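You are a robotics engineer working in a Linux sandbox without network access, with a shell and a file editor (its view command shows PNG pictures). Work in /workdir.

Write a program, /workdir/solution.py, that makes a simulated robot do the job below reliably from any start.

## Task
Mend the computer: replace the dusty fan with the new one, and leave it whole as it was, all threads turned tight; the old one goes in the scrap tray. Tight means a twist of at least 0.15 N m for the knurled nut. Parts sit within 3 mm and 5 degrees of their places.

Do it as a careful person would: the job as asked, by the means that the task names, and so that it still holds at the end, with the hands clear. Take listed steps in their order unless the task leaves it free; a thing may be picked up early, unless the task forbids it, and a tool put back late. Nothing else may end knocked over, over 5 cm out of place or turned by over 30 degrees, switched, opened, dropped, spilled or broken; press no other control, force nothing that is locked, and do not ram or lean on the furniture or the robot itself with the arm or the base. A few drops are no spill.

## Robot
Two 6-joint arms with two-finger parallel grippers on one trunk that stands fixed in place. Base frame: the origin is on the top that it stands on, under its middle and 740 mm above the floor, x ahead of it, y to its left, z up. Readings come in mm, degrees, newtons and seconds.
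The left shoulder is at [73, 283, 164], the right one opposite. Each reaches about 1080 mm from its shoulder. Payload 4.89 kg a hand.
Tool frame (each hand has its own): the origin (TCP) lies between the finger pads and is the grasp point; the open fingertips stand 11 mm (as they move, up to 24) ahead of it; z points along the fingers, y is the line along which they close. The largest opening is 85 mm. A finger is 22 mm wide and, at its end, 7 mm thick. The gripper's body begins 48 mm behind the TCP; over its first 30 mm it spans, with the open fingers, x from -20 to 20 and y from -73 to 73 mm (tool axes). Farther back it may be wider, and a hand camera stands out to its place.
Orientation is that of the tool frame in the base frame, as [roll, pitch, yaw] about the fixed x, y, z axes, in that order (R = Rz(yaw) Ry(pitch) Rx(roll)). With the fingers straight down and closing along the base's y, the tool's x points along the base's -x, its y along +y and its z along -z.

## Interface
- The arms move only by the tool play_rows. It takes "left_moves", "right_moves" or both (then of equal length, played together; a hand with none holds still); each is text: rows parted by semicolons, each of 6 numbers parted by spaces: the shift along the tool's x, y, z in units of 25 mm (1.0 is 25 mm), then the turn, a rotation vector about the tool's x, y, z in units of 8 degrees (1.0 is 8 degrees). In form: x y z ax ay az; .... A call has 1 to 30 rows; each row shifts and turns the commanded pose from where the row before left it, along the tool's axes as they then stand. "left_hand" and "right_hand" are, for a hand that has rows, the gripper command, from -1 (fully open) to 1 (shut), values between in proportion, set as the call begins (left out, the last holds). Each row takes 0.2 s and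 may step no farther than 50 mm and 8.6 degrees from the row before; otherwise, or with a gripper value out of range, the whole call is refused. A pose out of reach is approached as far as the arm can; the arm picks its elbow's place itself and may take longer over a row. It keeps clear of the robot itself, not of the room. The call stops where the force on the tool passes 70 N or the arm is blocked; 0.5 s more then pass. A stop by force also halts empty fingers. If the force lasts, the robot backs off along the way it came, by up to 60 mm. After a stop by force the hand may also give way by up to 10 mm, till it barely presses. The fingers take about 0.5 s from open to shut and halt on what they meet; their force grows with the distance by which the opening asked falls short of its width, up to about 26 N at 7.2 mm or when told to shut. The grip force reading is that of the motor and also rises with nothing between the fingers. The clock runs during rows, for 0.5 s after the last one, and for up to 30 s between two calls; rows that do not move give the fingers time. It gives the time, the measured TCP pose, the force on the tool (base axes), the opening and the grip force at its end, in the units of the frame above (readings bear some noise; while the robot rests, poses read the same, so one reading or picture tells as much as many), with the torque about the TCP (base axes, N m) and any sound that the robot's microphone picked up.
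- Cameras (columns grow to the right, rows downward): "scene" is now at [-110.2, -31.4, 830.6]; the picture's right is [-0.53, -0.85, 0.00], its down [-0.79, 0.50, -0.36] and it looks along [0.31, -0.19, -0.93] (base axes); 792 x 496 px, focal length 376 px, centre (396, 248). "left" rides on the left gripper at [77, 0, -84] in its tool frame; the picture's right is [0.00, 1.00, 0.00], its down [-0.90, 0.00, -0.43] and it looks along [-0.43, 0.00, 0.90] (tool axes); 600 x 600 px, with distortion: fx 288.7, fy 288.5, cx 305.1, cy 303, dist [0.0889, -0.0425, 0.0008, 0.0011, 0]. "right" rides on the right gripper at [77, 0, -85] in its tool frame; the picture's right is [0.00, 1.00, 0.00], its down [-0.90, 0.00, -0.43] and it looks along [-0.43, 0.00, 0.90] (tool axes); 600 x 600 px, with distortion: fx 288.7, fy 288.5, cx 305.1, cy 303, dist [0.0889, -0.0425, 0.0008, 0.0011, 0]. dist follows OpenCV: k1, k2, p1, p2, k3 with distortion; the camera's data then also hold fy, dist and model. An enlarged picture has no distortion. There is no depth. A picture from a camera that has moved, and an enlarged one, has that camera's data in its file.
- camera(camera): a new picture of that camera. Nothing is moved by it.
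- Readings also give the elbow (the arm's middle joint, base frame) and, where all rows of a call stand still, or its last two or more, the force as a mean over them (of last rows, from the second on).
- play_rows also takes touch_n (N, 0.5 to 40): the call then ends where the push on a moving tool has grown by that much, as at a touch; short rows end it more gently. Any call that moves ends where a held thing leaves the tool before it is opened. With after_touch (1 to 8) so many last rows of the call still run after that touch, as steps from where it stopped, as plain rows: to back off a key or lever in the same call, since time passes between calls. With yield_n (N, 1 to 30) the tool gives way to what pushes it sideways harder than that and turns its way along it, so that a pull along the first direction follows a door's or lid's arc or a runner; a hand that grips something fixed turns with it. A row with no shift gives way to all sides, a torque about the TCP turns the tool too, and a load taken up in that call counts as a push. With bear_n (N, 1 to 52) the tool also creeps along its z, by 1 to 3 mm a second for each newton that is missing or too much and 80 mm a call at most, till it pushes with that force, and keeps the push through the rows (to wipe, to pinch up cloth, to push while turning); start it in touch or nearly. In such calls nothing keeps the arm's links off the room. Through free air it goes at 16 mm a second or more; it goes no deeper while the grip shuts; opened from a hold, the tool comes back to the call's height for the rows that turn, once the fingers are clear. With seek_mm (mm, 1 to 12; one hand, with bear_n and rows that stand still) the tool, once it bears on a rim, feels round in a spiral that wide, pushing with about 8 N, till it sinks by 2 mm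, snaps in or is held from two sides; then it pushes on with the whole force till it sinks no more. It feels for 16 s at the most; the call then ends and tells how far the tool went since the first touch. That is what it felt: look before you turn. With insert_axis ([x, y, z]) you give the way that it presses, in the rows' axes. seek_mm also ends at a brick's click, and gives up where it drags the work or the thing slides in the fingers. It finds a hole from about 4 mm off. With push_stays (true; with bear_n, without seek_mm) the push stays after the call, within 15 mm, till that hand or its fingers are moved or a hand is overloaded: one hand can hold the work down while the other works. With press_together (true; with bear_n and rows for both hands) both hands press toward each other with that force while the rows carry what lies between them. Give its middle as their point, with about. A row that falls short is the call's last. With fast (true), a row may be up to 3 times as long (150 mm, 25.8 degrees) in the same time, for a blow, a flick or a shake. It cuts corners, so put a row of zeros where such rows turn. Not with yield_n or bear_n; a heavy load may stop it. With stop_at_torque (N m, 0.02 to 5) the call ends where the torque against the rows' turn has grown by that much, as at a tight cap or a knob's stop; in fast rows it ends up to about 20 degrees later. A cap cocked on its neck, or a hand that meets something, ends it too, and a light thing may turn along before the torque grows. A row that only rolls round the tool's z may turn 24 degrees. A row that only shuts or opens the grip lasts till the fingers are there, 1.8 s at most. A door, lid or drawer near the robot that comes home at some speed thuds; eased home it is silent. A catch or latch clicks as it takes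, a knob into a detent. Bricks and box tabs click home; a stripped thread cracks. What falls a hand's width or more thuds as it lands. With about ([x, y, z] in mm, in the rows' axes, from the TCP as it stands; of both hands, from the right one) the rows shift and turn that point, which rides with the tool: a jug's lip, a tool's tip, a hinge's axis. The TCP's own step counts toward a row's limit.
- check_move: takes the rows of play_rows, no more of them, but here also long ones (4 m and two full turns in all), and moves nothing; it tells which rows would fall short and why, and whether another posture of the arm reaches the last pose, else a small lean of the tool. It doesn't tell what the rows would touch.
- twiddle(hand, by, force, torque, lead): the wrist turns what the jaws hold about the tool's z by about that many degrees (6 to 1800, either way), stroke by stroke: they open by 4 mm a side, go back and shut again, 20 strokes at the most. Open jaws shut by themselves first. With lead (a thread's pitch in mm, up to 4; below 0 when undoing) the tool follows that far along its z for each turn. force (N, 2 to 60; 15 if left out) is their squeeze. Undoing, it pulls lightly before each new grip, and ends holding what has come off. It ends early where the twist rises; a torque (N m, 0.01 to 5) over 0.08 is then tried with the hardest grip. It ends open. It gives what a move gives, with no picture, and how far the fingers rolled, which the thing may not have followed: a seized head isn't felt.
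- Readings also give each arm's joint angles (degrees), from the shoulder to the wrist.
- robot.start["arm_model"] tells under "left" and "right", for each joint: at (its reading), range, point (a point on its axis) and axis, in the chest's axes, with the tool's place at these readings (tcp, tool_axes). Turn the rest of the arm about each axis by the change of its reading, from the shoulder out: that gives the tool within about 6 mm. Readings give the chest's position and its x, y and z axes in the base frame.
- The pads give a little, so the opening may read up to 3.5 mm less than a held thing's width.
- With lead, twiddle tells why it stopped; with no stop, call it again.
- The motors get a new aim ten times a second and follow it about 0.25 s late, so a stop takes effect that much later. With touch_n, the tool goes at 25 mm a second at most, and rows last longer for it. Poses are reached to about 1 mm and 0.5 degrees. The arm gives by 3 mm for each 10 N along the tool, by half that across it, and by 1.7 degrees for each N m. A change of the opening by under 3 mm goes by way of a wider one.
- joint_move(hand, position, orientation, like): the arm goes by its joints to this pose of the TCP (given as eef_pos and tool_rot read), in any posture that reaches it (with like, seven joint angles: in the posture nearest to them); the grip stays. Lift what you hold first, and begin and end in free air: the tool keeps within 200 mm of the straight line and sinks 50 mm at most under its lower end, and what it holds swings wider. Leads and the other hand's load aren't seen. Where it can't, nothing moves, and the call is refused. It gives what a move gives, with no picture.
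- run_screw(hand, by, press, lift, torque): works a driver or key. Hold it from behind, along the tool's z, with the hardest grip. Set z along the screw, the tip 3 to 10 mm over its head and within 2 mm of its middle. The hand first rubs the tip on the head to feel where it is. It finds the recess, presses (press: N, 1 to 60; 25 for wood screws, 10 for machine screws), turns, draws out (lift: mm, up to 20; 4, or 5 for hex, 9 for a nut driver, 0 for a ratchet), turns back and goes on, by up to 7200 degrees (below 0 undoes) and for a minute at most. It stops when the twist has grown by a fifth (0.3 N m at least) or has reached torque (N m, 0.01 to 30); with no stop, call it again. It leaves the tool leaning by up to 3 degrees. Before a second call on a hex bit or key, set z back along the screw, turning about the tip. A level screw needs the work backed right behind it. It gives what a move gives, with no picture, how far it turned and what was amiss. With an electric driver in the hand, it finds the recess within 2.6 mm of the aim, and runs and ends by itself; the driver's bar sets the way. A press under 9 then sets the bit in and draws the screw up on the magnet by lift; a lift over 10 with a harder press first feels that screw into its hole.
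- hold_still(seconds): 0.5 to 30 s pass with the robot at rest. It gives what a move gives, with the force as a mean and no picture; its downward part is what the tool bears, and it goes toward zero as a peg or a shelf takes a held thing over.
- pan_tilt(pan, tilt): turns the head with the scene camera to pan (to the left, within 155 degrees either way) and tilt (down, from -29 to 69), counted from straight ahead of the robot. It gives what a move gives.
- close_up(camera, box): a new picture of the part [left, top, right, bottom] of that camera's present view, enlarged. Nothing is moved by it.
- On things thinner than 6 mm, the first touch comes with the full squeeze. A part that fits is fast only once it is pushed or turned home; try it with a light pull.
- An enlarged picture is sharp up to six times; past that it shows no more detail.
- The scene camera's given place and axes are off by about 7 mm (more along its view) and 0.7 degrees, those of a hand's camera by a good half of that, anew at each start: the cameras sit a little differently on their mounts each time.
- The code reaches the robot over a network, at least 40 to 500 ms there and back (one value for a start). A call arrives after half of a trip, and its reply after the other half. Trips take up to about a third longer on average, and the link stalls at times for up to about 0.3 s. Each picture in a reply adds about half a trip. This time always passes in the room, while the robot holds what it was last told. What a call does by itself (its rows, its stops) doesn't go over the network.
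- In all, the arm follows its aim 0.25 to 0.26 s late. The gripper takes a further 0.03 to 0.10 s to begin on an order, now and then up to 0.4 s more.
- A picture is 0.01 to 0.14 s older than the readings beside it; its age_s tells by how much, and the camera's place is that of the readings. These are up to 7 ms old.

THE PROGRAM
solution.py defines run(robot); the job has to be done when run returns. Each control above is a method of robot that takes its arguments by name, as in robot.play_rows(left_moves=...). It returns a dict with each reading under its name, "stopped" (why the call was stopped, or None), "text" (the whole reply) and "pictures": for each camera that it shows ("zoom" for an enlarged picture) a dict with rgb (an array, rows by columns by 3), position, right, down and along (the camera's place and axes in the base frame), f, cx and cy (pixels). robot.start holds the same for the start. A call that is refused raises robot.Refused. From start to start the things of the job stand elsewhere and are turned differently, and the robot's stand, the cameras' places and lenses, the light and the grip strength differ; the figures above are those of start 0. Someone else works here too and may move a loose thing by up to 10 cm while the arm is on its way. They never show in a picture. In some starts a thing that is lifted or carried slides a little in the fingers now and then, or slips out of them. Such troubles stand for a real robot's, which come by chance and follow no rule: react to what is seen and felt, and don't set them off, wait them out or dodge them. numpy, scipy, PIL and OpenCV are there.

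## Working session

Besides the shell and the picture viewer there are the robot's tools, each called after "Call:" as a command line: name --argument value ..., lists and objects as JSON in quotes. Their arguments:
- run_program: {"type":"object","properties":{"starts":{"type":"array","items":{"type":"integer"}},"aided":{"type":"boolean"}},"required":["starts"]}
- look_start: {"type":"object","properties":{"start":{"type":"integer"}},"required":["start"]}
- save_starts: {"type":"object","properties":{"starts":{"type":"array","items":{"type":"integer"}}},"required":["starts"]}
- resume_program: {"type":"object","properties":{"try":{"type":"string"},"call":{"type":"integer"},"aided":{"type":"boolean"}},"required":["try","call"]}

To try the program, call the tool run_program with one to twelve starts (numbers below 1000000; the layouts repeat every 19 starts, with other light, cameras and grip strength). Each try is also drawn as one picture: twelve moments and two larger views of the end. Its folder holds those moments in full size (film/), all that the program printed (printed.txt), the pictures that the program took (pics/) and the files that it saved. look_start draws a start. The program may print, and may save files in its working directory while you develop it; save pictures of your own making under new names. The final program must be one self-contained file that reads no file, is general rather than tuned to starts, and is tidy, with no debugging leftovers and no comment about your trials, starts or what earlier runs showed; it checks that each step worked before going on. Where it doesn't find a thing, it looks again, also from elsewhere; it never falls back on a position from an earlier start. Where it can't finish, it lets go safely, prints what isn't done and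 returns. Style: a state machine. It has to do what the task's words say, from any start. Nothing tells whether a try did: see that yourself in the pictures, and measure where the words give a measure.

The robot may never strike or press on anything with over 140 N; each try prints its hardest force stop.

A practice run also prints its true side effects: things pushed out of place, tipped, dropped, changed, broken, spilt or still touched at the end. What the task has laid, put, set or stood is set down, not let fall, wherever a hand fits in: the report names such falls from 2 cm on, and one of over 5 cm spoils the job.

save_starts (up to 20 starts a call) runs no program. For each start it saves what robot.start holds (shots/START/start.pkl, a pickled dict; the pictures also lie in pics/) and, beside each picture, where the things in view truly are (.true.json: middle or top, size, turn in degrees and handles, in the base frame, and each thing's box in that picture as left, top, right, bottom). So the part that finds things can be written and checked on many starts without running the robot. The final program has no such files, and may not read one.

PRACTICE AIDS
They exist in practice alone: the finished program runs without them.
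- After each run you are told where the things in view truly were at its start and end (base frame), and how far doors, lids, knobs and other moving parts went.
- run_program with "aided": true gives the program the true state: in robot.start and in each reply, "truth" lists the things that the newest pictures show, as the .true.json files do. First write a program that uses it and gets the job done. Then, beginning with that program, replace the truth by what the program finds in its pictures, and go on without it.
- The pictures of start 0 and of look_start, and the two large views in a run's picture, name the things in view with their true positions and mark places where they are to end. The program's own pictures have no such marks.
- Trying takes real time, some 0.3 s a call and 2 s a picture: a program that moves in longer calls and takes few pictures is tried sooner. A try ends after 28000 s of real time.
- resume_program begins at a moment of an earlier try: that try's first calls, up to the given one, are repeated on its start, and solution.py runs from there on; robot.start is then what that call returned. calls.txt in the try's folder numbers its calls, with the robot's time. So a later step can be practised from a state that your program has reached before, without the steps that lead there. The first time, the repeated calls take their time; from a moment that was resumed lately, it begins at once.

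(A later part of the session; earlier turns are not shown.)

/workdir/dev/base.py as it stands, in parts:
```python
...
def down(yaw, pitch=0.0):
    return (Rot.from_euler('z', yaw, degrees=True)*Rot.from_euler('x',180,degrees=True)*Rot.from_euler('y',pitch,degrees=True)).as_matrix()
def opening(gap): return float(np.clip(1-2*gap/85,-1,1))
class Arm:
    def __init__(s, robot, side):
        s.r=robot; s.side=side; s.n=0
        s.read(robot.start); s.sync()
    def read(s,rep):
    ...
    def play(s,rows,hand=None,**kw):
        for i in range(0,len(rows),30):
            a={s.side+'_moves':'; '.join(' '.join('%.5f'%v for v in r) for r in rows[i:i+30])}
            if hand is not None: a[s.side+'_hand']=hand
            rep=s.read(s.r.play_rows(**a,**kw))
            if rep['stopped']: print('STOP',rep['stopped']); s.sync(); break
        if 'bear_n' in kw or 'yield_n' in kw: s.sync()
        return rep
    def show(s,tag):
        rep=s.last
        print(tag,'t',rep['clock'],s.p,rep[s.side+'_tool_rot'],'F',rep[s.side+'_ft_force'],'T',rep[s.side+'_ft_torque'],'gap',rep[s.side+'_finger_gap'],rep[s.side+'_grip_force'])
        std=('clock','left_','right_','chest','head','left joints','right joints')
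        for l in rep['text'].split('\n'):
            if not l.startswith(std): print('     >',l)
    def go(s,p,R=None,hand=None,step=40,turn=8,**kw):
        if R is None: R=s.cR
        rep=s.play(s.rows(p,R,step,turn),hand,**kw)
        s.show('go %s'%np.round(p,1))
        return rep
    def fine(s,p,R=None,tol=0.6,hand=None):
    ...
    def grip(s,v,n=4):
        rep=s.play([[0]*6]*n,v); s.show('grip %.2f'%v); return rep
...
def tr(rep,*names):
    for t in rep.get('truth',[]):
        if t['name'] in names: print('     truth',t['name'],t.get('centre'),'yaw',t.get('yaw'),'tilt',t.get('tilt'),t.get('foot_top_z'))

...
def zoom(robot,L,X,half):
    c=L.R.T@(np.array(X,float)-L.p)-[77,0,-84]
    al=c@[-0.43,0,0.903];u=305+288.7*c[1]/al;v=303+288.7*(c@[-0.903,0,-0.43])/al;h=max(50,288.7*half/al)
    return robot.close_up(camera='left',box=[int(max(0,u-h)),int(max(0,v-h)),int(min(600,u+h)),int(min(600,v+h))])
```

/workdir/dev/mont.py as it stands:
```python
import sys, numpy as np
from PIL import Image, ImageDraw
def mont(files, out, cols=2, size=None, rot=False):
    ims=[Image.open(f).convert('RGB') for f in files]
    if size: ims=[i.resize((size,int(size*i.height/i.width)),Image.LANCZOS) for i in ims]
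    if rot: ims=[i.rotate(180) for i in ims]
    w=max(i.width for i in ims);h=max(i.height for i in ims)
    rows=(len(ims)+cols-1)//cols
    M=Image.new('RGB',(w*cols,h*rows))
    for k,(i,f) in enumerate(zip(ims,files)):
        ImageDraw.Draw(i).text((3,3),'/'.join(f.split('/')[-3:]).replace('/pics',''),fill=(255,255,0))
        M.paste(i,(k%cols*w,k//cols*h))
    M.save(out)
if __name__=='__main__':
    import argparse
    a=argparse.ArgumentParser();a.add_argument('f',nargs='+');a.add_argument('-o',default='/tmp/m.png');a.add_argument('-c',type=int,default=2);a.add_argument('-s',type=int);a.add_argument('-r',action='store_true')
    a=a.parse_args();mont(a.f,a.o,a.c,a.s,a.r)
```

View /tmp/b.png

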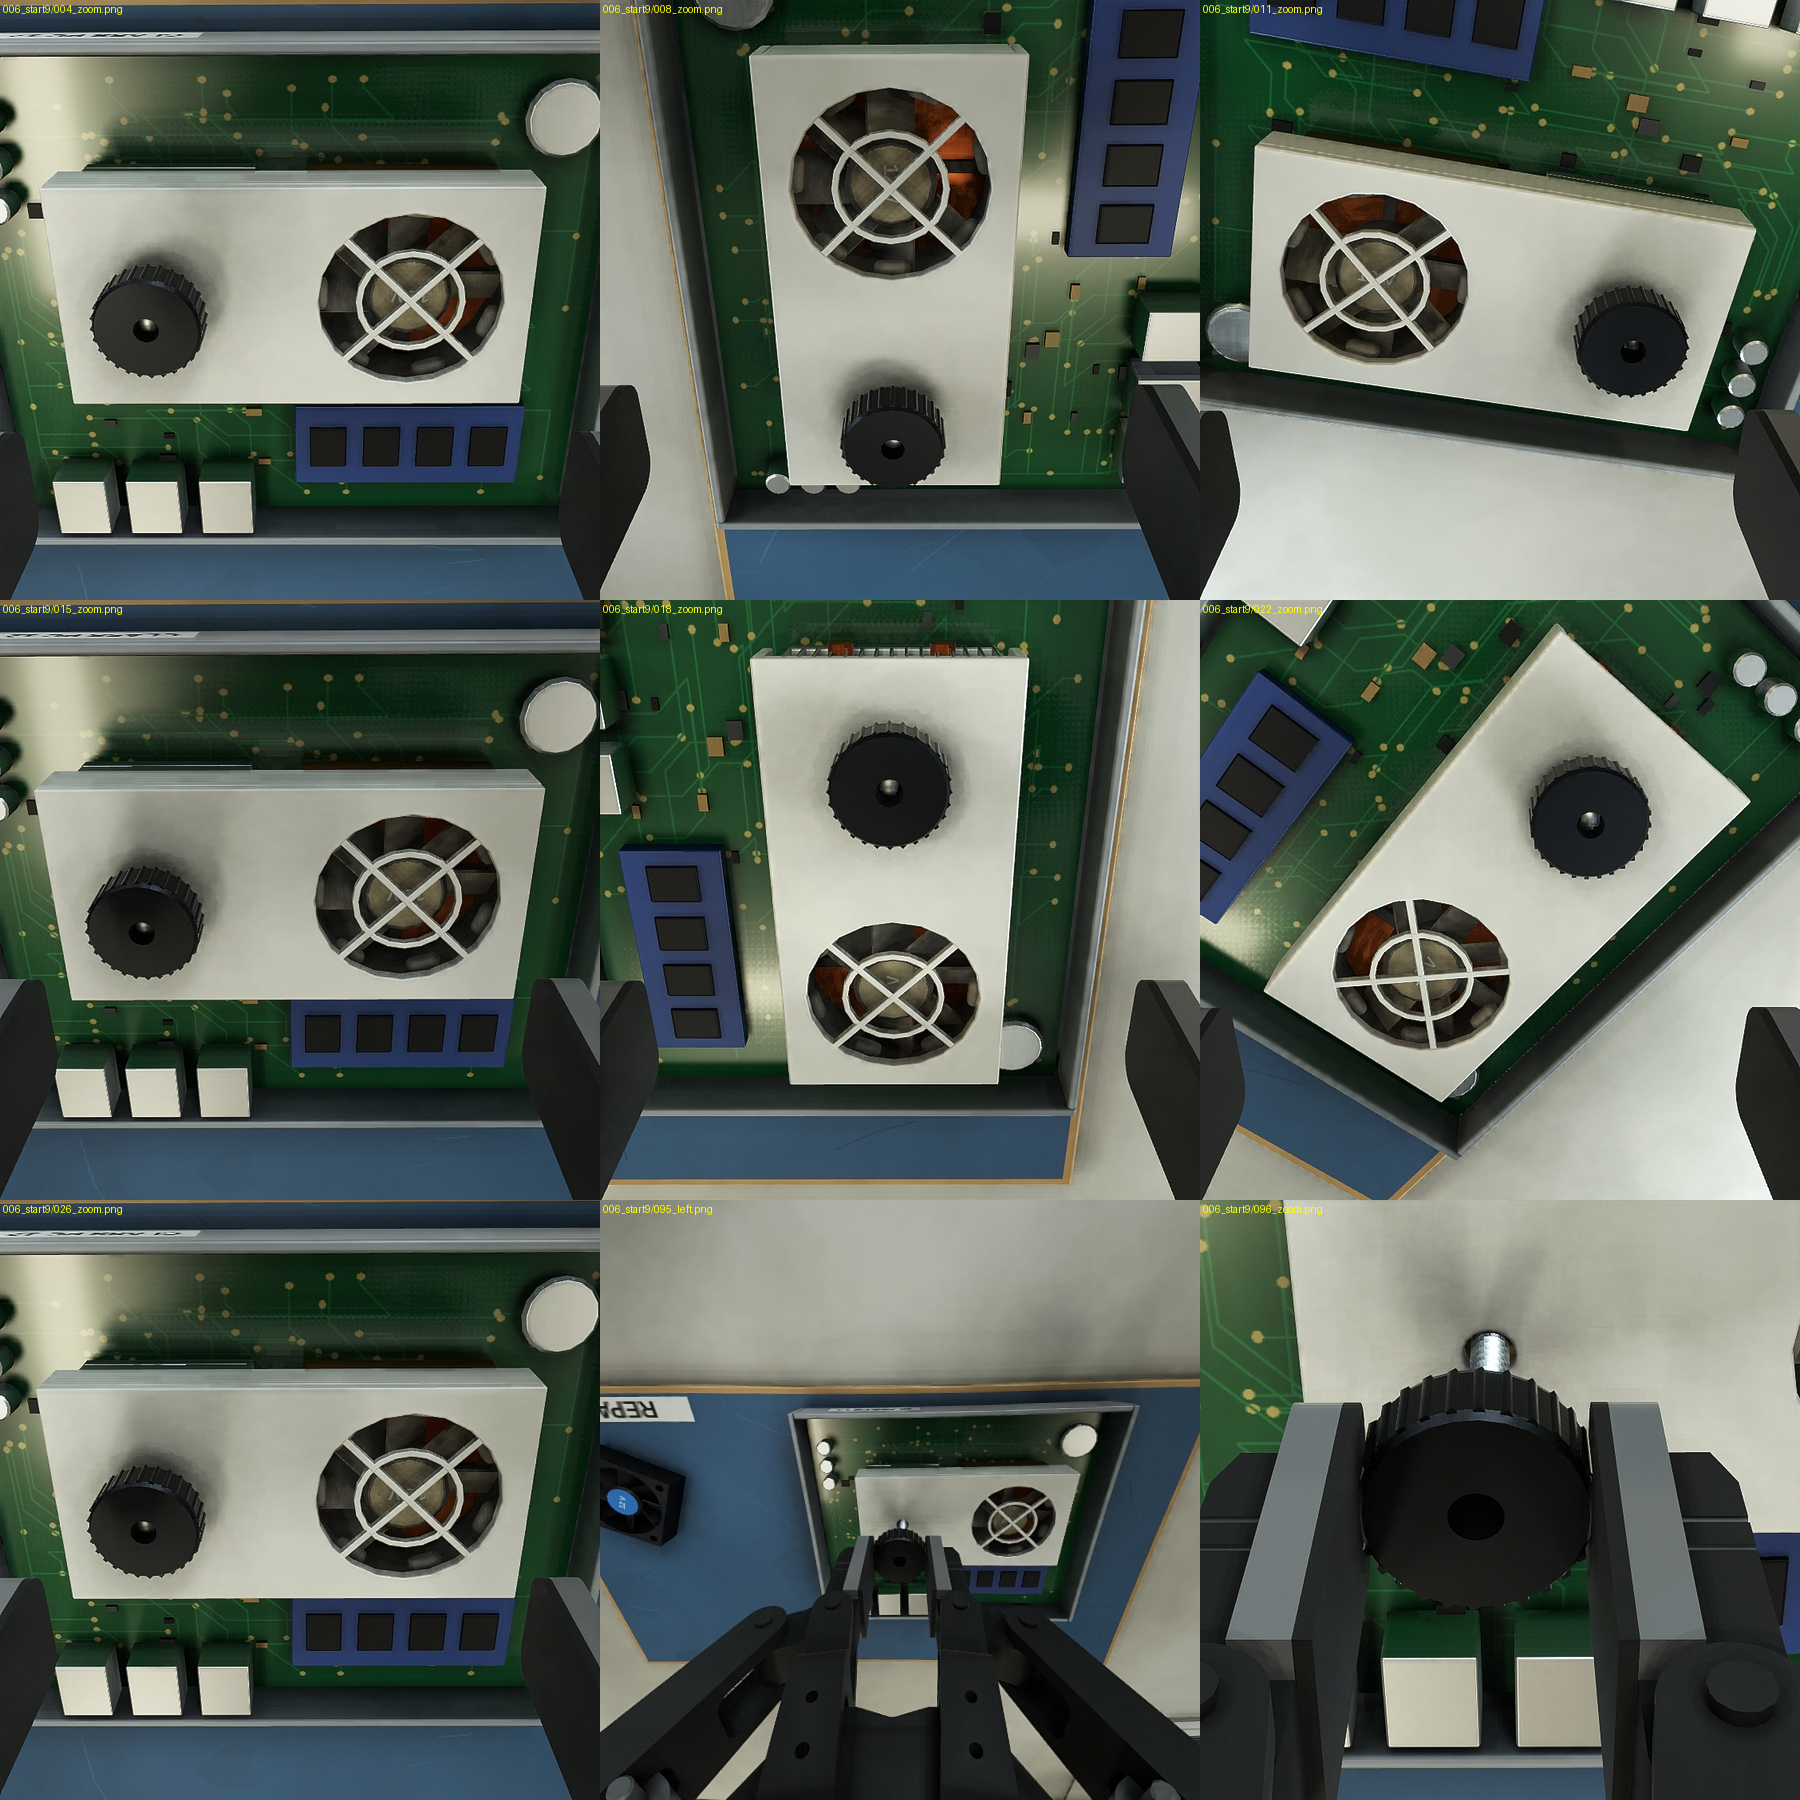

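```bash
cd /workdir; sed -i 's/s.read(robot.start); s.sync()/s.read(robot.start if side+"_eef_pos" in robot.start else robot.hold_still(seconds=0.5)); s.sync()/' dev/base.py
cat dev/base.py > solution.py; cat >> solution.py <<'EOF'
def pic(robot,L,X,half,*names):
    L.play([[0]*6]); r=zoom(robot,L,X,half); tr(r,*names); return r
def run(robot):
    L=Arm(robot,'left')
    L.go([460,0,105],down(180)); L.go([460,0,35])
    L.go([460,0,15],step=2,touch_n=3)
    L.grip(opening(45),2); L.go([460,0,60]); pic(robot,L,[460,0,10],30,'knurled nut')
    L.go([460,0,120]); robot.camera(camera='left')
    L.go([247,132,120],down(270),hand=opening(72))
    pic(robot,L,[247,132,53],70,'air duct')
    L.fine([247,132,61],down(271))
    L.grip(1,2); r=robot.camera(camera='left'); tr(r,'air duct')
    L.go(L.cp+[0,0,18],step=5); pic(robot,L,[247,100,70],30,'air duct','dusty fan')
    L.go(L.cp+[0,0,20],step=10); r=robot.camera(camera='left'); tr(r,'air duct','dusty fan')
    L.go([480,132,100]); L.go([480,132,30]);L.go([480,132,10],step=2,touch_n=3)
    L.grip(opening(72),2); L.go([480,132,100]); pic(robot,L,[480,132,14],75,'air duct')
    L.go([480,132,110],down(180));pic(robot,L,[480,132,14],75,'air duct')
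    L.go([247,132,120],down(180)); pic(robot,L,[247,132,50],70,'dusty fan')
    L.go([247,160,110],down(90),hand=opening(66)); pic(robot,L,[247,132,50],70,'dusty fan')
    L.fine([247,160,59],down(91))
    L.grip(1,2); pic(robot,L,[247,160,50],45,'dusty fan')
    L.go(L.cp+[0,0,14],step=5); pic(robot,L,[247,160,55],45,'dusty fan')
    L.go(L.cp+[0,0,22],step=10); r=robot.camera(camera='left')
    L.go([266,-231,95]);L.go([266,-231,40]);L.go([266,-231,10],step=2,touch_n=3)
    L.grip(opening(62),2); L.go([266,-231,100]); pic(robot,L,[266,-231,14],75,'dusty fan')
    L.go([247,132,120],down(90)); pic(robot,L,[247,132,40],70)
    L.go([247,132,100],down(180)); pic(robot,L,[247,132,40],70)
    pic(robot,L,[247,160,40],35)
    L.go([247,132,100],down(270)); pic(robot,L,[247,132,40],70)
    robot.camera(camera='scene')
EOF
```

```text
(no output)
```

Call:
resume_program --try "006_start9" --call 76 --aided true

```text
start 9: the program ran to its end; ended at 195 s after 72 calls; force stops 0; side effects: none; picture: runs/007_start9/film.png
truly, at the start (base frame, mm): fan middle [246.0, -76.0, 18.0], turned 154.0 degrees; air duct middle [246.0, 132.0, 46.0], turned -90.0 degrees; knurled nut middle [246.0, 100.0, 60.0], turned -90.0 degrees; dusty fan middle [246.0, 160.0, 43.0], turned -90.0 degrees; scrap tray top [266.0, -231.0, 4.0], turned -90.0 degrees; computer leaflet middle [606.0, 515.0, 133.0], turned -90.0 degrees; vice jaw middle [840.0, 199.0, 130.0], slid to -0.0 (shut 0.0, open 80.0); vice screw bar middle [840.0, 124.0, 106.0], turned to 0.0 degrees (shut 0.0, open 200.0); red patch lead middle [370.0, 530.0, 2.0]; scrap tray middle [266.0, -231.0, 13.0], turned -90.0 degrees
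truly, at the end (base frame, mm): fan middle [246.0, -76.0, 18.0], turned 154.0 degrees; air duct middle [479.0, 132.0, 7.0], turned -90.0 degrees; knurled nut middle [461.0, -1.0, 7.0], turned -15.0 degrees; dusty fan middle [263.0, -229.0, 12.0], turned -89.0 degrees; scrap tray top [265.0, -231.0, 4.0], turned -90.0 degrees; class computer middle [265.0, 130.0, 37.0], turned -90.0 degrees; repair board middle [299.0, 70.0, 5.0], turned -90.0 degrees; scrap tray middle [265.0, -231.0, 13.0], turned -90.0 degrees; red banana plug middle [220.0, 510.0, 6.0], turned 94.0 degrees; red patch lead middle [370.0, 530.0, 2.0]; red banana plug middle [220.0, 550.0, 6.0], turned 117.0 degrees; vice screw bar middle [840.0, 124.0, 106.0], turned to 0.0 degrees (shut 0.0, open 200.0)
truly, parts that move: vice jaw slides from 0 (shut) to 80 (open) mm: -0 at the start, -0 to -0 on the way, -0 at the end; vice screw bar turns from 0 (shut) to 200 (open) degrees: 0 at the start, 0 to 0 on the way, 0 at the end
p 72.1 0.1
     truth air duct [479.0, 132.0, 7.0] yaw -90.0 tilt 0 [0.0, 14.0]
go [247 132 120] t 158.6 [246.6 131.6 120.5] [-179.9, 0.1, 179.7] F [0.2, 0.7, -0.1] T [-0.02, 0.0, -0.02] gap 72.1 0.1
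     truth dusty fan [247.0, 160.0, 43.0] yaw -89.0 tilt 0 [35.0, 50.0]
go [247 160 110] t 162.5 [245.7 161.2 111.5] [-179.9, 0.2, 89.8] F [0.2, -0.3, -0.4] T [-0.01, 0.01, -0.01] gap 66.0 0.1
     truth dusty fan [247.0, 160.0, 43.0] yaw -89.0 tilt 0 [35.0, 50.0]
fine(4) [247. 160.  59.] cmd [247.12 157.66  58.64] t 167.6 [247.  159.8  59.2] [179.8, 0.0, 90.9] F [1.1, 0.2, 0.6] T [-0.02, 0.0, 0.0] gap 66.0 0.0
grip 1.00 t 168.8 [246.9 159.8  59.4] [179.9, 0.1, 90.9] F [0.3, -0.9, 0.2] T [-0.03, 0.04, 0.05] gap 50.0 44.0
     truth dusty fan [247.0, 160.0, 43.0] yaw -89.0 tilt 0 [35.0, 50.0]
go [247.1 157.7  72.6] t 170.8 [246.8 159.8  73.5] [179.9, 0.1, 90.9] F [-0.2, -0.5, -0.6] T [0.0, -0.04, 0.05] gap 50.0 43.2
     truth dusty fan [247.0, 160.0, 56.0] yaw -89.0 tilt 0 [49.0, 64.0]
go [247.1 157.7  94.6] t 172.8 [247.  159.7  95.2] [179.9, 0.1, 90.9] F [-0.1, 0.0, -0.1] T [0.0, -0.03, -0.02] gap 50.0 43.6
go [ 266 -231   95] t 175.5 [ 262.3 -231.3   94.8] [179.9, 0.0, 90.9] F [-0.7, 0.2, -0.4] T [-0.02, -0.02, -0.01] gap 50.0 43.6
go [ 266 -231   40] t 176.4 [ 263.9 -230.6   38.6] [179.9, 0.1, 90.9] F [0.3, 0.5, 1.0] T [0.0, -0.01, 0.02] gap 50.0 43.1
STOP stopped in row 8 (left hand): the force on the tool changed by as much as was asked; the commanded pose now lies on the row's line, as far along as the tool got
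go [ 266 -231   10] t 178.7 [ 264.1 -229.    28.2] [179.9, 0.1, 90.9] F [0.3, -0.8, -0.8] T [-0.02, -0.03, 0.0] gap 50.0 43.6
     > stopped in row 8 (left hand): the force on the tool changed by as much as was asked; the commanded pose now lies on the row's line, as far along as the tool got
grip -0.46 t 179.9 [ 264.1 -228.    28.4] [179.9, 0.1, 90.9] F [-1.0, -0.2, 0.0] T [-0.04, 0.0, -0.03] gap 61.8 0.1
go [ 266 -231  100] t 180.8 [ 265.1 -231.3   99.7] [179.8, 0.2, 90.9] F [0.9, 0.8, 0.6] T [0.0, 0.0, 0.01] gap 61.8 0.0
     truth dusty fan [263.0, -229.0, 12.0] yaw -89.0 tilt 0 [4.0, 19.0]
go [247 132 120] t 185.0 [247.1 132.1 122. ] [179.9, 0.2, 89.8] F [-0.1, 0.5, -0.6] T [0.0, -0.01, -0.02] gap 61.8 0.0
go [247 132 100] t 189.6 [248.3 132.  100.1] [-179.8, -0.1, 179.9] F [0.2, 0.4, 0.1] T [0.0, -0.01, 0.04] gap 61.8 0.0
go [247 132 100] t 194.3 [247.2 131.3 100. ] [-179.9, -0.1, -89.8] F [0.2, -0.3, 0.2] T [-0.01, 0.01, 0.0] gap 61.8 0.0
```

```bash
cd /workdir; d=$(ls -d runs/* | tail -1); echo $d; grep -v "STOP" $d/printed.txt | cut -c1-170 | head -n 70; tail -1 $d/calls.txt; ls $d/pics/*.png | xargs -n1 basename | tr '\n' ' '
```

```text
runs/007_start9
go [460   0 105] t 126.1 [460.5  -4.  106.2] [179.8, -0.3, 179.5] F [-0.1, 0.7, -0.5] T [0.02, -0.01, 0.04] gap 23.9 43.7
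go [460   0  35] t 127.0 [459.8  -1.4  35.5] [179.9, -0.2, 179.5] F [-0.7, 0.0, -0.8] T [-0.05, 0.01, 0.0] gap 23.9 43.9
go [460   0  15] t 128.5 [460.8  -0.9  30.8] [179.9, -0.2, 179.5] F [0.4, -1.2, -0.1] T [0.01, 0.02, 0.01] gap 23.9 44.2
     > stopped in row 4 (left hand): the force on the tool changed by as much as was asked; the commanded pose now lies on the row's line, as far along as the tool got
grip -0.06 t 129.6 [460.8  -0.9  30.8] [179.9, -0.2, 180.0] F [-0.2, -0.3, -0.4] T [0.03, 0.01, 0.0] gap 45.3 0.0
go [460   0  60] t 130.4 [460.2  -0.8  59.9] [179.9, -0.2, 180.0] F [0.4, -0.6, -0.2] T [0.0, 0.04, -0.01] gap 45.3 0.1
     truth knurled nut [461.0, -1.0, 7.0] yaw -15.0 tilt 0 [0.0, 14.0]
go [460   0 120] t 132.2 [458.9   1.  120.6] [179.9, -0.2, 180.0] F [0.8, 0.8, -1.5] T [-0.01, 0.01, -0.02] gap 45.3 0.0
go [247 132 120] t 135.4 [244.6 133.4 120.2] [-180.0, 0.0, -89.4] F [0.0, 0.4, -0.4] T [-0.01, 0.0, 0.0] gap 72.6 0.0
     truth air duct [247.0, 132.0, 46.0] yaw -89.0 tilt 0 [39.0, 53.0]
fine(4) [247. 132.  61.] cmd [248.74 133.62  62.14] t 140.5 [247.2 132.2  61.4] [-179.7, 0.2, -88.6] F [-0.6, 0.4, -0.4] T [-0.02, 0.0, -0.01] gap 72.6 0.0
grip 1.00 t 142.2 [247.7 132.3  62.6] [-179.8, 0.3, -88.7] F [-0.9, -0.1, 3.1] T [-0.01, 0.01, -0.02] gap 57.1 43.1
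     truth air duct [248.0, 132.0, 46.0] yaw -90.0 tilt 0 [39.0, 53.0]
go [248.7 133.6  80.1] t 143.7 [247.  132.4  78.9] [-179.8, 0.3, -88.6] F [-0.5, -0.2, -1.3] T [-0.02, 0.02, 0.01] gap 57.1 43.7
     truth air duct [247.0, 132.0, 63.0] yaw -90.0 tilt 0 [55.0, 70.0]
     truth dusty fan [247.0, 160.0, 43.0] yaw -89.0 tilt 0 [35.0, 50.0]
go [248.7 133.6 100.1] t 145.5 [248.7 132.5  99.3] [-179.8, 0.3, -88.6] F [-0.5, 0.5, -0.3] T [0.02, -0.02, 0.02] gap 57.1 43.6
     truth air duct [249.0, 132.0, 83.0] yaw -90.0 tilt 0 [76.0, 90.0]
     truth dusty fan [247.0, 160.0, 43.0] yaw -89.0 tilt 0 [35.0, 50.0]
go [480 132 100] t 147.3 [482.  131.1  98. ] [-179.9, 0.3, -88.6] F [0.6, 0.0, -1.2] T [0.0, -0.03, 0.0] gap 57.1 44.0
go [480 132  30] t 148.3 [478.3 130.5  29.6] [-179.7, 0.3, -88.7] F [-0.1, -0.5, -0.9] T [0.0, 0.03, 0.04] gap 57.1 43.6
go [480 132  10] t 149.9 [479.  131.5  23.4] [-179.8, 0.3, -88.6] F [-0.4, -0.4, 0.0] T [-0.02, -0.03, 0.02] gap 57.1 42.7
     > stopped in row 5 (left hand): the force on the tool changed by as much as was asked; the commanded pose now lies on the row's line, as far along as the tool got
grip -0.69 t 151.1 [479.  131.5  23.4] [-179.8, 0.3, -88.6] F [0.0, 1.1, 0.2] T [0.01, 0.03, 0.01] gap 72.1 0.1
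go [480 132 100] t 152.0 [479.3 132.9  99.5] [-179.7, 0.3, -88.6] F [0.4, 1.0, -0.8] T [-0.02, 0.0, 0.01] gap 72.1 0.1
     truth air duct [479.0, 132.0, 7.0] yaw -90.0 tilt 0 [0.0, 14.0]
go [480 132 110] t 155.8 [479.4 132.9 109.3] [-179.9, 0.1, 179.6] F [-0.2, -0.1, -0.3] T [0.01, 0.03, 0.0] gap 72.1 0.1
     truth air duct [479.0, 132.0, 7.0] yaw -90.0 tilt 0 [0.0, 14.0]
go [247 132 120] t 158.6 [246.6 131.6 120.5] [-179.9, 0.1, 179.7] F [0.2, 0.7, -0.1] T [-0.02, 0.0, -0.02] gap 72.1 0.1
     truth dusty fan [247.0, 160.0, 43.0] yaw -89.0 tilt 0 [35.0, 50.0]
go [247 160 110] t 162.5 [245.7 161.2 111.5] [-179.9, 0.2, 89.8] F [0.2, -0.3, -0.4] T [-0.01, 0.01, -0.01] gap 66.0 0.1
     truth dusty fan [247.0, 160.0, 43.0] yaw -89.0 tilt 0 [35.0, 50.0]
fine(4) [247. 160.  59.] cmd [247.12 157.66  58.64] t 167.6 [247.  159.8  59.2] [179.8, 0.0, 90.9] F [1.1, 0.2, 0.6] T [-0.02, 0.0, 0.0] gap 66.0 0.0
grip 1.00 t 168.8 [246.9 159.8  59.4] [179.9, 0.1, 90.9] F [0.3, -0.9, 0.2] T [-0.03, 0.04, 0.05] gap 50.0 44.0
     truth dusty fan [247.0, 160.0, 43.0] yaw -89.0 tilt 0 [35.0, 50.0]
go [247.1 157.7  72.6] t 170.8 [246.8 159.8  73.5] [179.9, 0.1, 90.9] F [-0.2, -0.5, -0.6] T [0.0, -0.04, 0.05] gap 50.0 43.2
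     truth dusty fan [247.0, 160.0, 56.0] yaw -89.0 tilt 0 [49.0, 64.0]
go [247.1 157.7  94.6] t 172.8 [247.  159.7  95.2] [179.9, 0.1, 90.9] F [-0.1, 0.0, -0.1] T [0.0, -0.03, -0.02] gap 50.0 43.6
go [ 266 -231   95] t 175.5 [ 262.3 -231.3   94.8] [179.9, 0.0, 90.9] F [-0.7, 0.2, -0.4] T [-0.02, -0.02, -0.01] gap 50.0 43.6
go [ 266 -231   40] t 176.4 [ 263.9 -230.6   38.6] [179.9, 0.1, 90.9] F [0.3, 0.5, 1.0] T [0.0, -0.01, 0.02] gap 50.0 43.1
go [ 266 -231   10] t 178.7 [ 264.1 -229.    28.2] [179.9, 0.1, 90.9] F [0.3, -0.8, -0.8] T [-0.02, -0.03, 0.0] gap 50.0 43.6
     > stopped in row 8 (left hand): the force on the tool changed by as much as was asked; the commanded pose now lies on the row's line, as far along as the tool got
grip -0.46 t 179.9 [ 264.1 -228.    28.4] [179.9, 0.1, 90.9] F [-1.0, -0.2, 0.0] T [-0.04, 0.0, -0.03] gap 61.8 0.1
go [ 266 -231  100] t 180.8 [ 265.1 -231.3   99.7] [179.8, 0.2, 90.9] F [0.9, 0.8, 0.6] T [0.0, 0.0, 0.01] gap 61.8 0.0
     truth dusty fan [263.0, -229.0, 12.0] yaw -89.0 tilt 0 [4.0, 19.0]
go [247 132 120] t 185.0 [247.1 132.1 122. ] [179.9, 0.2, 89.8] F [-0.1, 0.5, -0.6] T [0.0, -0.01, -0.02] gap 61.8 0.0
go [247 132 100] t 189.6 [248.3 132.  100.1] [-179.8, -0.1, 179.9] F [0.2, 0.4, 0.1] T [0.0, -0.01, 0.04] gap 61.8 0.0
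go [247 132 100] t 194.3 [247.2 131.3 100. ] [-179.9, -0.1, -89.8] F [0.2, -0.3, 0.2] T [-0.01, 0.01, 0.0] gap 61.8 0.0
148 195.2 s camera
097_zoom.png 105_zoom.png 107_left.png 110_zoom.png 118_left.png 121_zoom.png 124_left.png 131_zoom.png 135_zoom.png 138_zoom.png 141_zoom.png 150_zoom.png 153_zoom.png 155_left.png 163_zoom.png 167_zoom.png 170_zoom.png 172_zoom.png 176_zoom.png 177_scene.png 
```

```bash
cd /workdir; d=runs/007_start9/pics; python3 dev/mont.py $d/{105_zoom,110_zoom,118_left,121_zoom,131_zoom,135_zoom}.png -c 3 -o /tmp/a.png;  python3 dev/mont.py $d/{138_zoom,141_zoom,150_zoom,153_zoom,163_zoom,167_zoom,170_zoom,172_zoom,176_zoom}.png -c 3 -o /tmp/b.png
```

```text
(no output)
```

View /tmp/a.png

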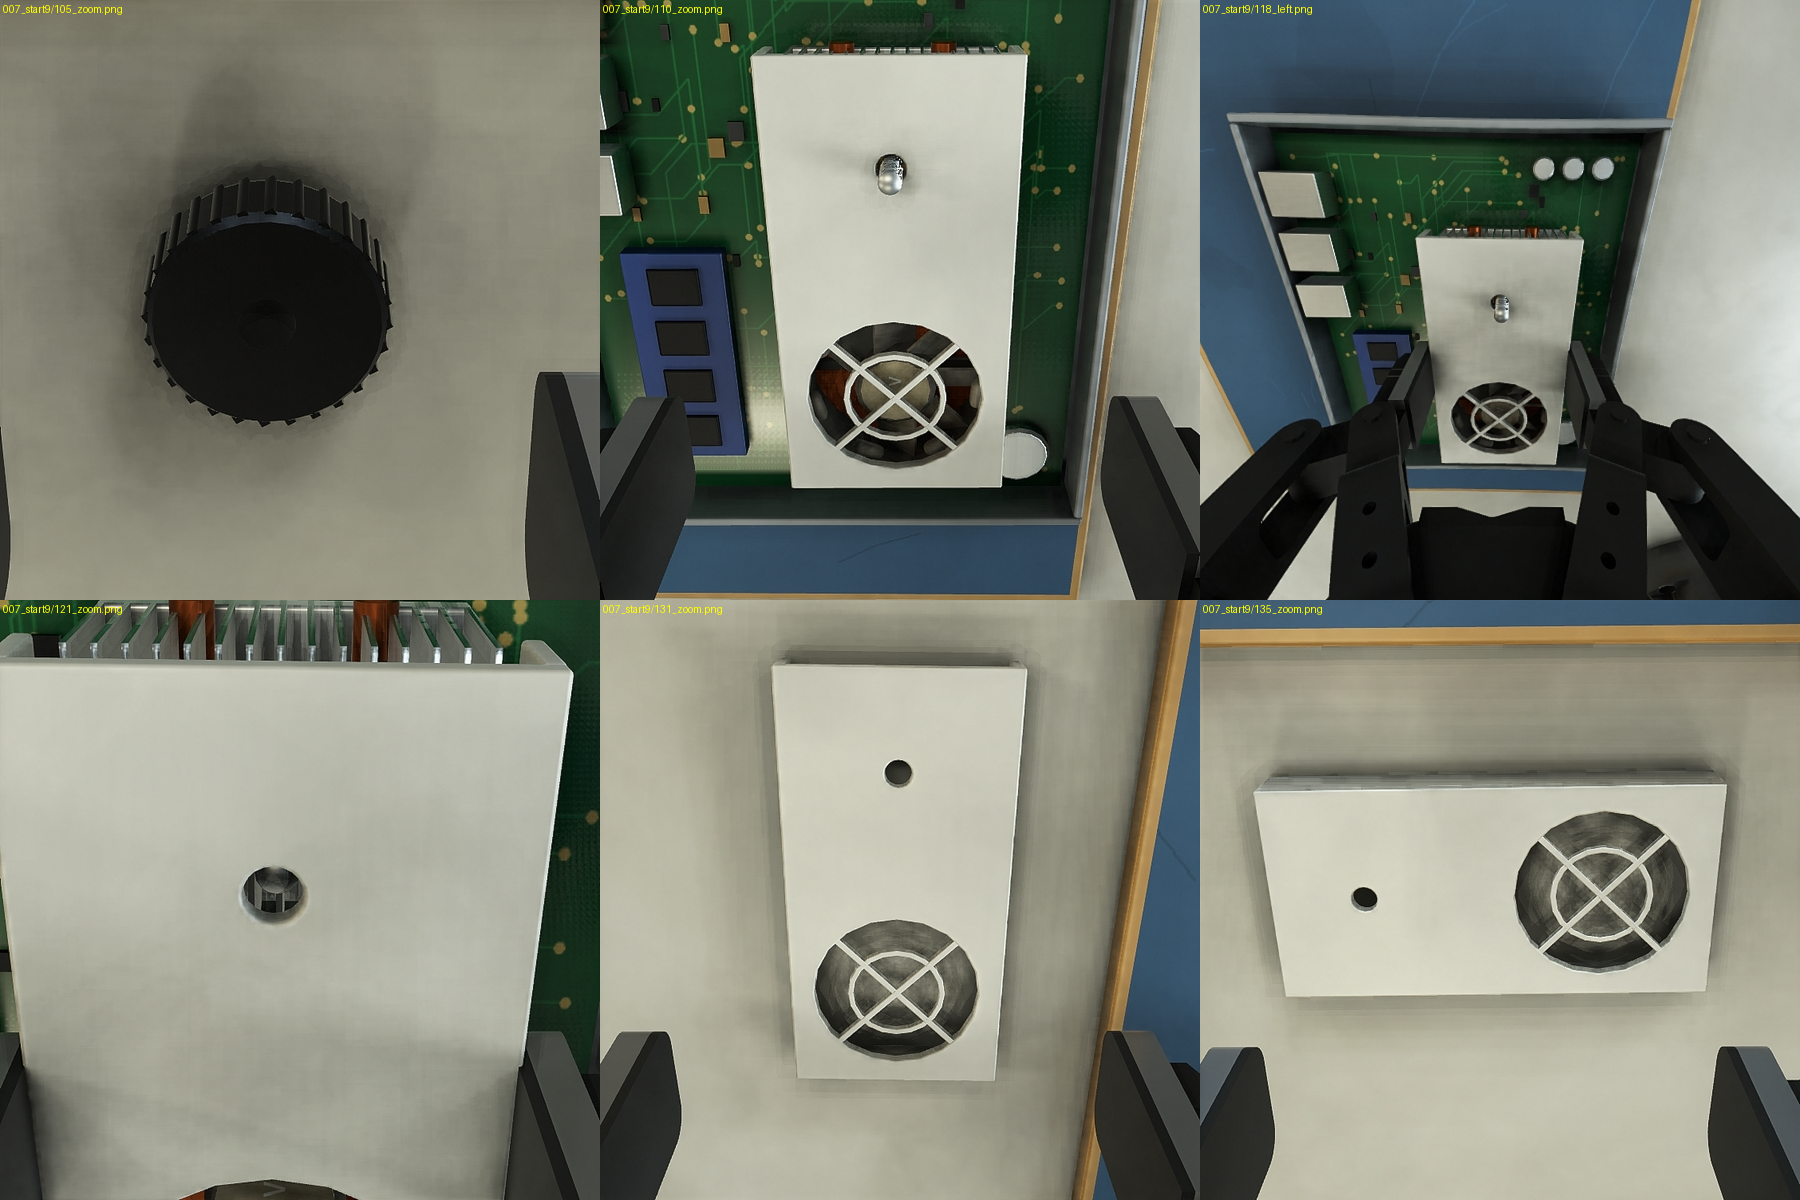

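View /tmp/b.png

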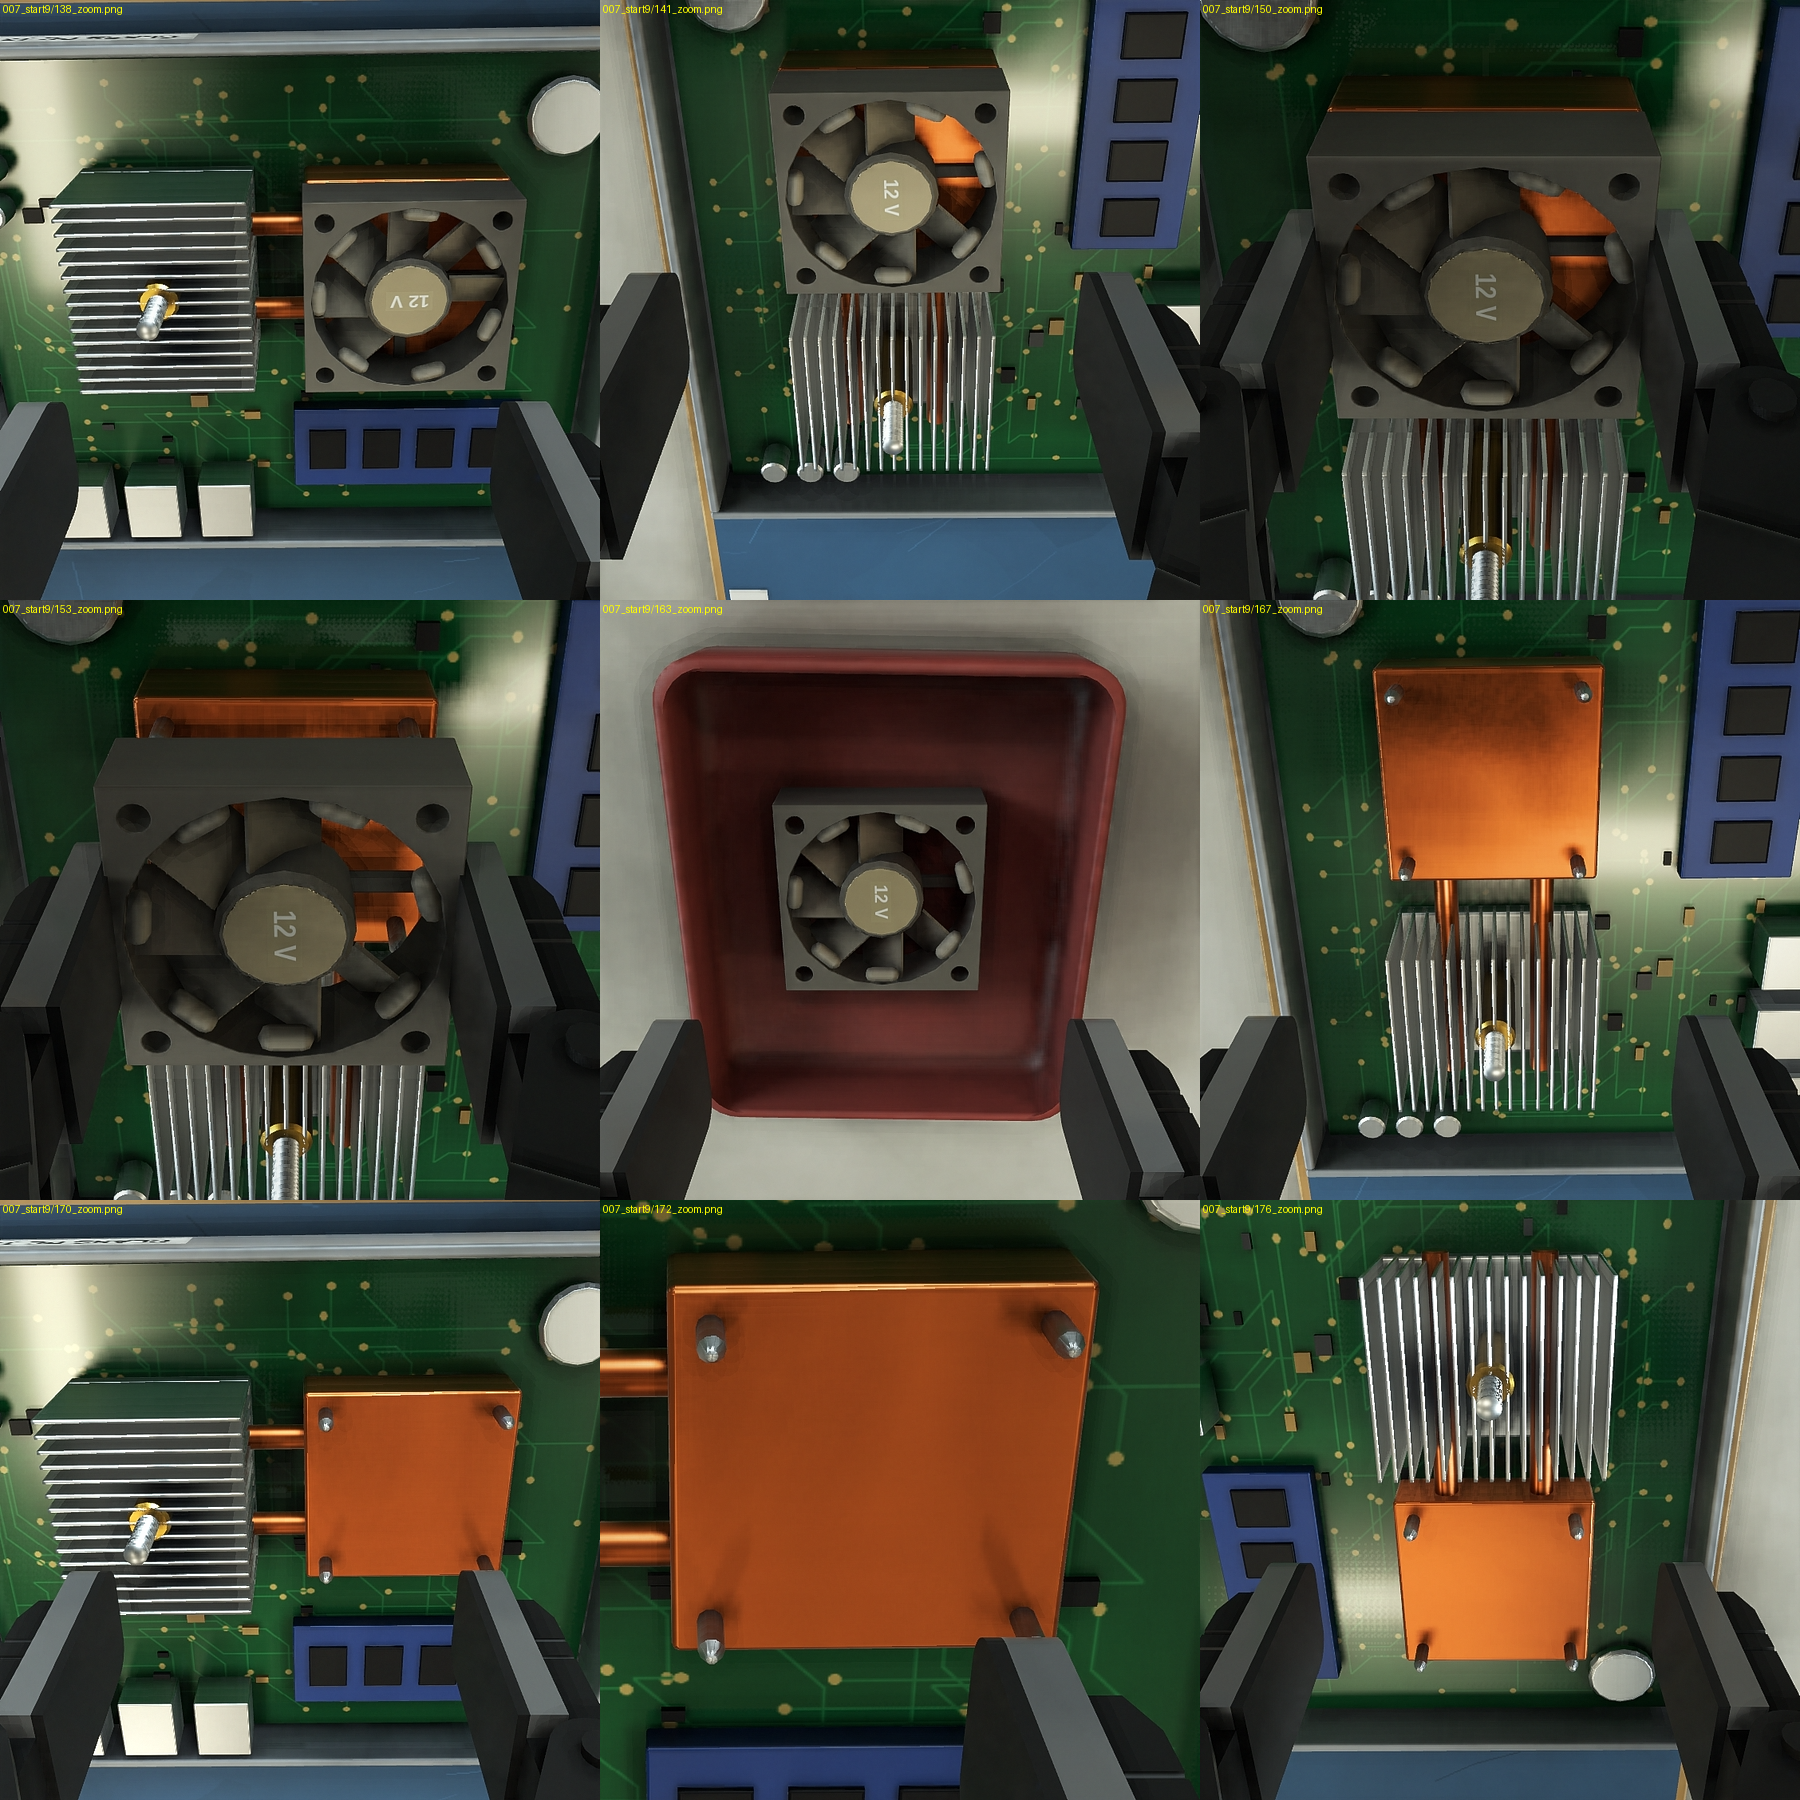

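```bash
cd /workdir; cat dev/base.py > solution.py; cat >> solution.py <<'EOF'
def pic(robot,L,X,half,*names):
    L.play([[0]*6]); r=zoom(robot,L,X,half); tr(r,*names); return r
def run(robot):
    L=Arm(robot,'left')
    L.go([246,-76,110],down(154),hand=opening(68)); pic(robot,L,[246,-76,25],50,'fan')
    L.go([246,-76,70]); pic(robot,L,[246,-76,25],45,'fan')
    L.fine([246,-76,34]); L.grip(1,2); pic(robot,L,[246,-76,25],45,'fan')
    L.go([246,-76,96]); L.go([247,160,96],down(271)); pic(robot,L,[247,160,87],45,'fan')
    for off in ((0,0),(1,0),(0,1.5),(-2,0),(0,-2.5)):
        P=np.array([247+off[0],160+off[1],72.])
        L.fine(P,down(271)); 
        if off==(0,0): pic(robot,L,[247,160,63],45,'fan')
        r=L.go(L.cp-[0,0,17],step=2,touch_n=8); tr(r,'fan','class computer')
        if L.p[2]>61:
            r=L.play([[0]*6]*3,bear_n=10,seek_mm=4); L.show('seek'); tr(r,'fan','class computer')
        if off!=(0,-2.5): L.go(L.cp+[0,0,14],step=5)
    L.grip(opening(64),2); L.go(L.cp+[0,0,50]); pic(robot,L,[247,140,50],70,'fan','class computer')
EOF
```

```text
(no output)
```

Call:
resume_program --try "007_start9" --call 148 --aided true

```text
start 9: the program ran to its end; ended at 253 s after 44 calls; force stops 0; side effects: none; picture: runs/008_start9/film.png
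truly, at the start (base frame, mm): fan middle [246.0, -76.0, 18.0], turned 154.0 degrees; air duct middle [246.0, 132.0, 46.0], turned -90.0 degrees; knurled nut middle [246.0, 100.0, 60.0], turned -90.0 degrees; dusty fan middle [246.0, 160.0, 43.0], turned -90.0 degrees; scrap tray top [266.0, -231.0, 4.0], turned -90.0 degrees; computer leaflet middle [606.0, 515.0, 133.0], turned -90.0 degrees; vice jaw middle [840.0, 199.0, 130.0], slid to -0.0 (shut 0.0, open 80.0); vice screw bar middle [840.0, 124.0, 106.0], turned to 0.0 degrees (shut 0.0, open 200.0); red patch lead middle [370.0, 530.0, 2.0]; scrap tray middle [266.0, -231.0, 13.0], turned -90.0 degrees
truly, at the end (base frame, mm): fan middle [246.0, 161.0, 43.0], turned -89.0 degrees; air duct middle [479.0, 132.0, 7.0], turned -90.0 degrees; knurled nut middle [461.0, -1.0, 7.0], turned -15.0 degrees; dusty fan middle [263.0, -229.0, 12.0], turned -89.0 degrees; scrap tray top [265.0, -231.0, 4.0], turned -90.0 degrees; class computer middle [264.0, 131.0, 37.0], turned -90.0 degrees; repair board middle [299.0, 70.0, 5.0], turned -90.0 degrees; red banana plug middle [220.0, 510.0, 6.0], turned 94.0 degrees; red banana plug middle [220.0, 550.0, 6.0], turned 117.0 degrees; red patch lead middle [370.0, 530.0, 2.0]; scrap tray middle [265.0, -231.0, 13.0], turned -90.0 degrees; yellow banana plug middle [220.0, 574.0, 6.0], turned -95.0 degrees; vice screw bar middle [840.0, 124.0, 106.0], turned to 0.0 degrees (shut 0.0, open 200.0)
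truly, parts that move: vice jaw slides from 0 (shut) to 80 (open) mm: -0 at the start, -0 to -0 on the way, -0 at the end; vice screw bar turns from 0 (shut) to 200 (open) degrees: 0 at the start, 0 to 0 on the way, 0 at the end
ass computer [265.0, 130.0, 37.0] yaw -89.0 tilt 0 [10.0, 64.0]
STOP stopped in row 3 (left hand): it sank and bears again, or is held from two sides; the commanded pose is now the measured one
seek t 240.3 [246.5 161.6  58.7] [-179.9, 0.0, -89.9] F [-1.0, -1.3, 0.3] T [0.03, 0.01, 0.02] gap 50.0 43.8
     > the left tool went since the first touch: [0.2, 1.4, 0.0]
     > stopped in row 3 (left hand): it sank and bears again, or is held from two sides; the commanded pose is now the measured one
     truth fan [246.0, 162.0, 43.0] yaw -90.0 tilt 0 [35.0, 50.0]
     truth class computer [264.0, 131.0, 37.0] yaw -90.0 tilt 0 [10.0, 64.0]
go [246.5 161.6  72.7] t 241.4 [246.9 162.7  72.8] [-179.9, 0.0, -89.9] F [-1.0, -0.6, -0.7] T [-0.02, -0.01, 0.03] gap 50.0 44.2
fine(1) [247.  157.5  72. ] cmd [246.7  157.08  71.64] t 243.0 [247.5 157.2  72.5] [-179.9, 0.0, -88.9] F [-0.5, 1.1, -0.3] T [0.02, 0.0, 0.01] gap 50.0 43.4
STOP stopped in row 4 (left hand): the force on the tool changed by as much as was asked; the commanded pose now lies on the row's line, as far along as the tool got
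go [246.7 157.1  54.6] t 244.4 [247.4 157.1  67.9] [-179.9, 0.0, -88.9] F [0.8, 0.4, 0.6] T [0.04, 0.01, -0.01] gap 50.0 43.6
     > stopped in row 4 (left hand): the force on the tool changed by as much as was asked; the commanded pose now lies on the row's line, as far along as the tool got
     truth fan [248.0, 157.0, 52.0] yaw -89.0 tilt 0 [44.0, 59.0]
     truth class computer [264.0, 131.0, 37.0] yaw -90.0 tilt 0 [10.0, 64.0]
STOP stopped in row 3 (left hand): it sank and bears again, or is held from two sides; the commanded pose is now the measured one
seek t 249.8 [246.1 161.1  58.7] [-180.0, -0.1, -89.4] F [0.1, 0.1, -0.3] T [0.04, -0.02, 0.0] gap 50.0 43.5
     > the left tool went since the first touch: [-1.5, 4.1, -8.9]
     > stopped in row 3 (left hand): it sank and bears again, or is held from two sides; the commanded pose is now the measured one
     truth fan [246.0, 161.0, 43.0] yaw -89.0 tilt 0 [35.0, 50.0]
     truth class computer [264.0, 131.0, 37.0] yaw -90.0 tilt 0 [10.0, 64.0]
grip -0.51 t 250.9 [246.1 161.1  58.6] [-180.0, -0.1, -89.4] F [0.1, 0.0, 1.1] T [-0.01, -0.01, -0.02] gap 63.5 0.1
go [246.1 161.1 108.7] t 251.9 [245.7 162.4 107.8] [-179.9, -0.2, -89.4] F [0.8, 0.4, -0.3] T [0.01, -0.02, 0.0] gap 63.5 0.1
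     truth fan [246.0, 161.0, 43.0] yaw -89.0 tilt 0 [35.0, 50.0]
     truth class computer [264.0, 131.0, 37.0] yaw -90.0 tilt 0 [10.0, 64.0]
```

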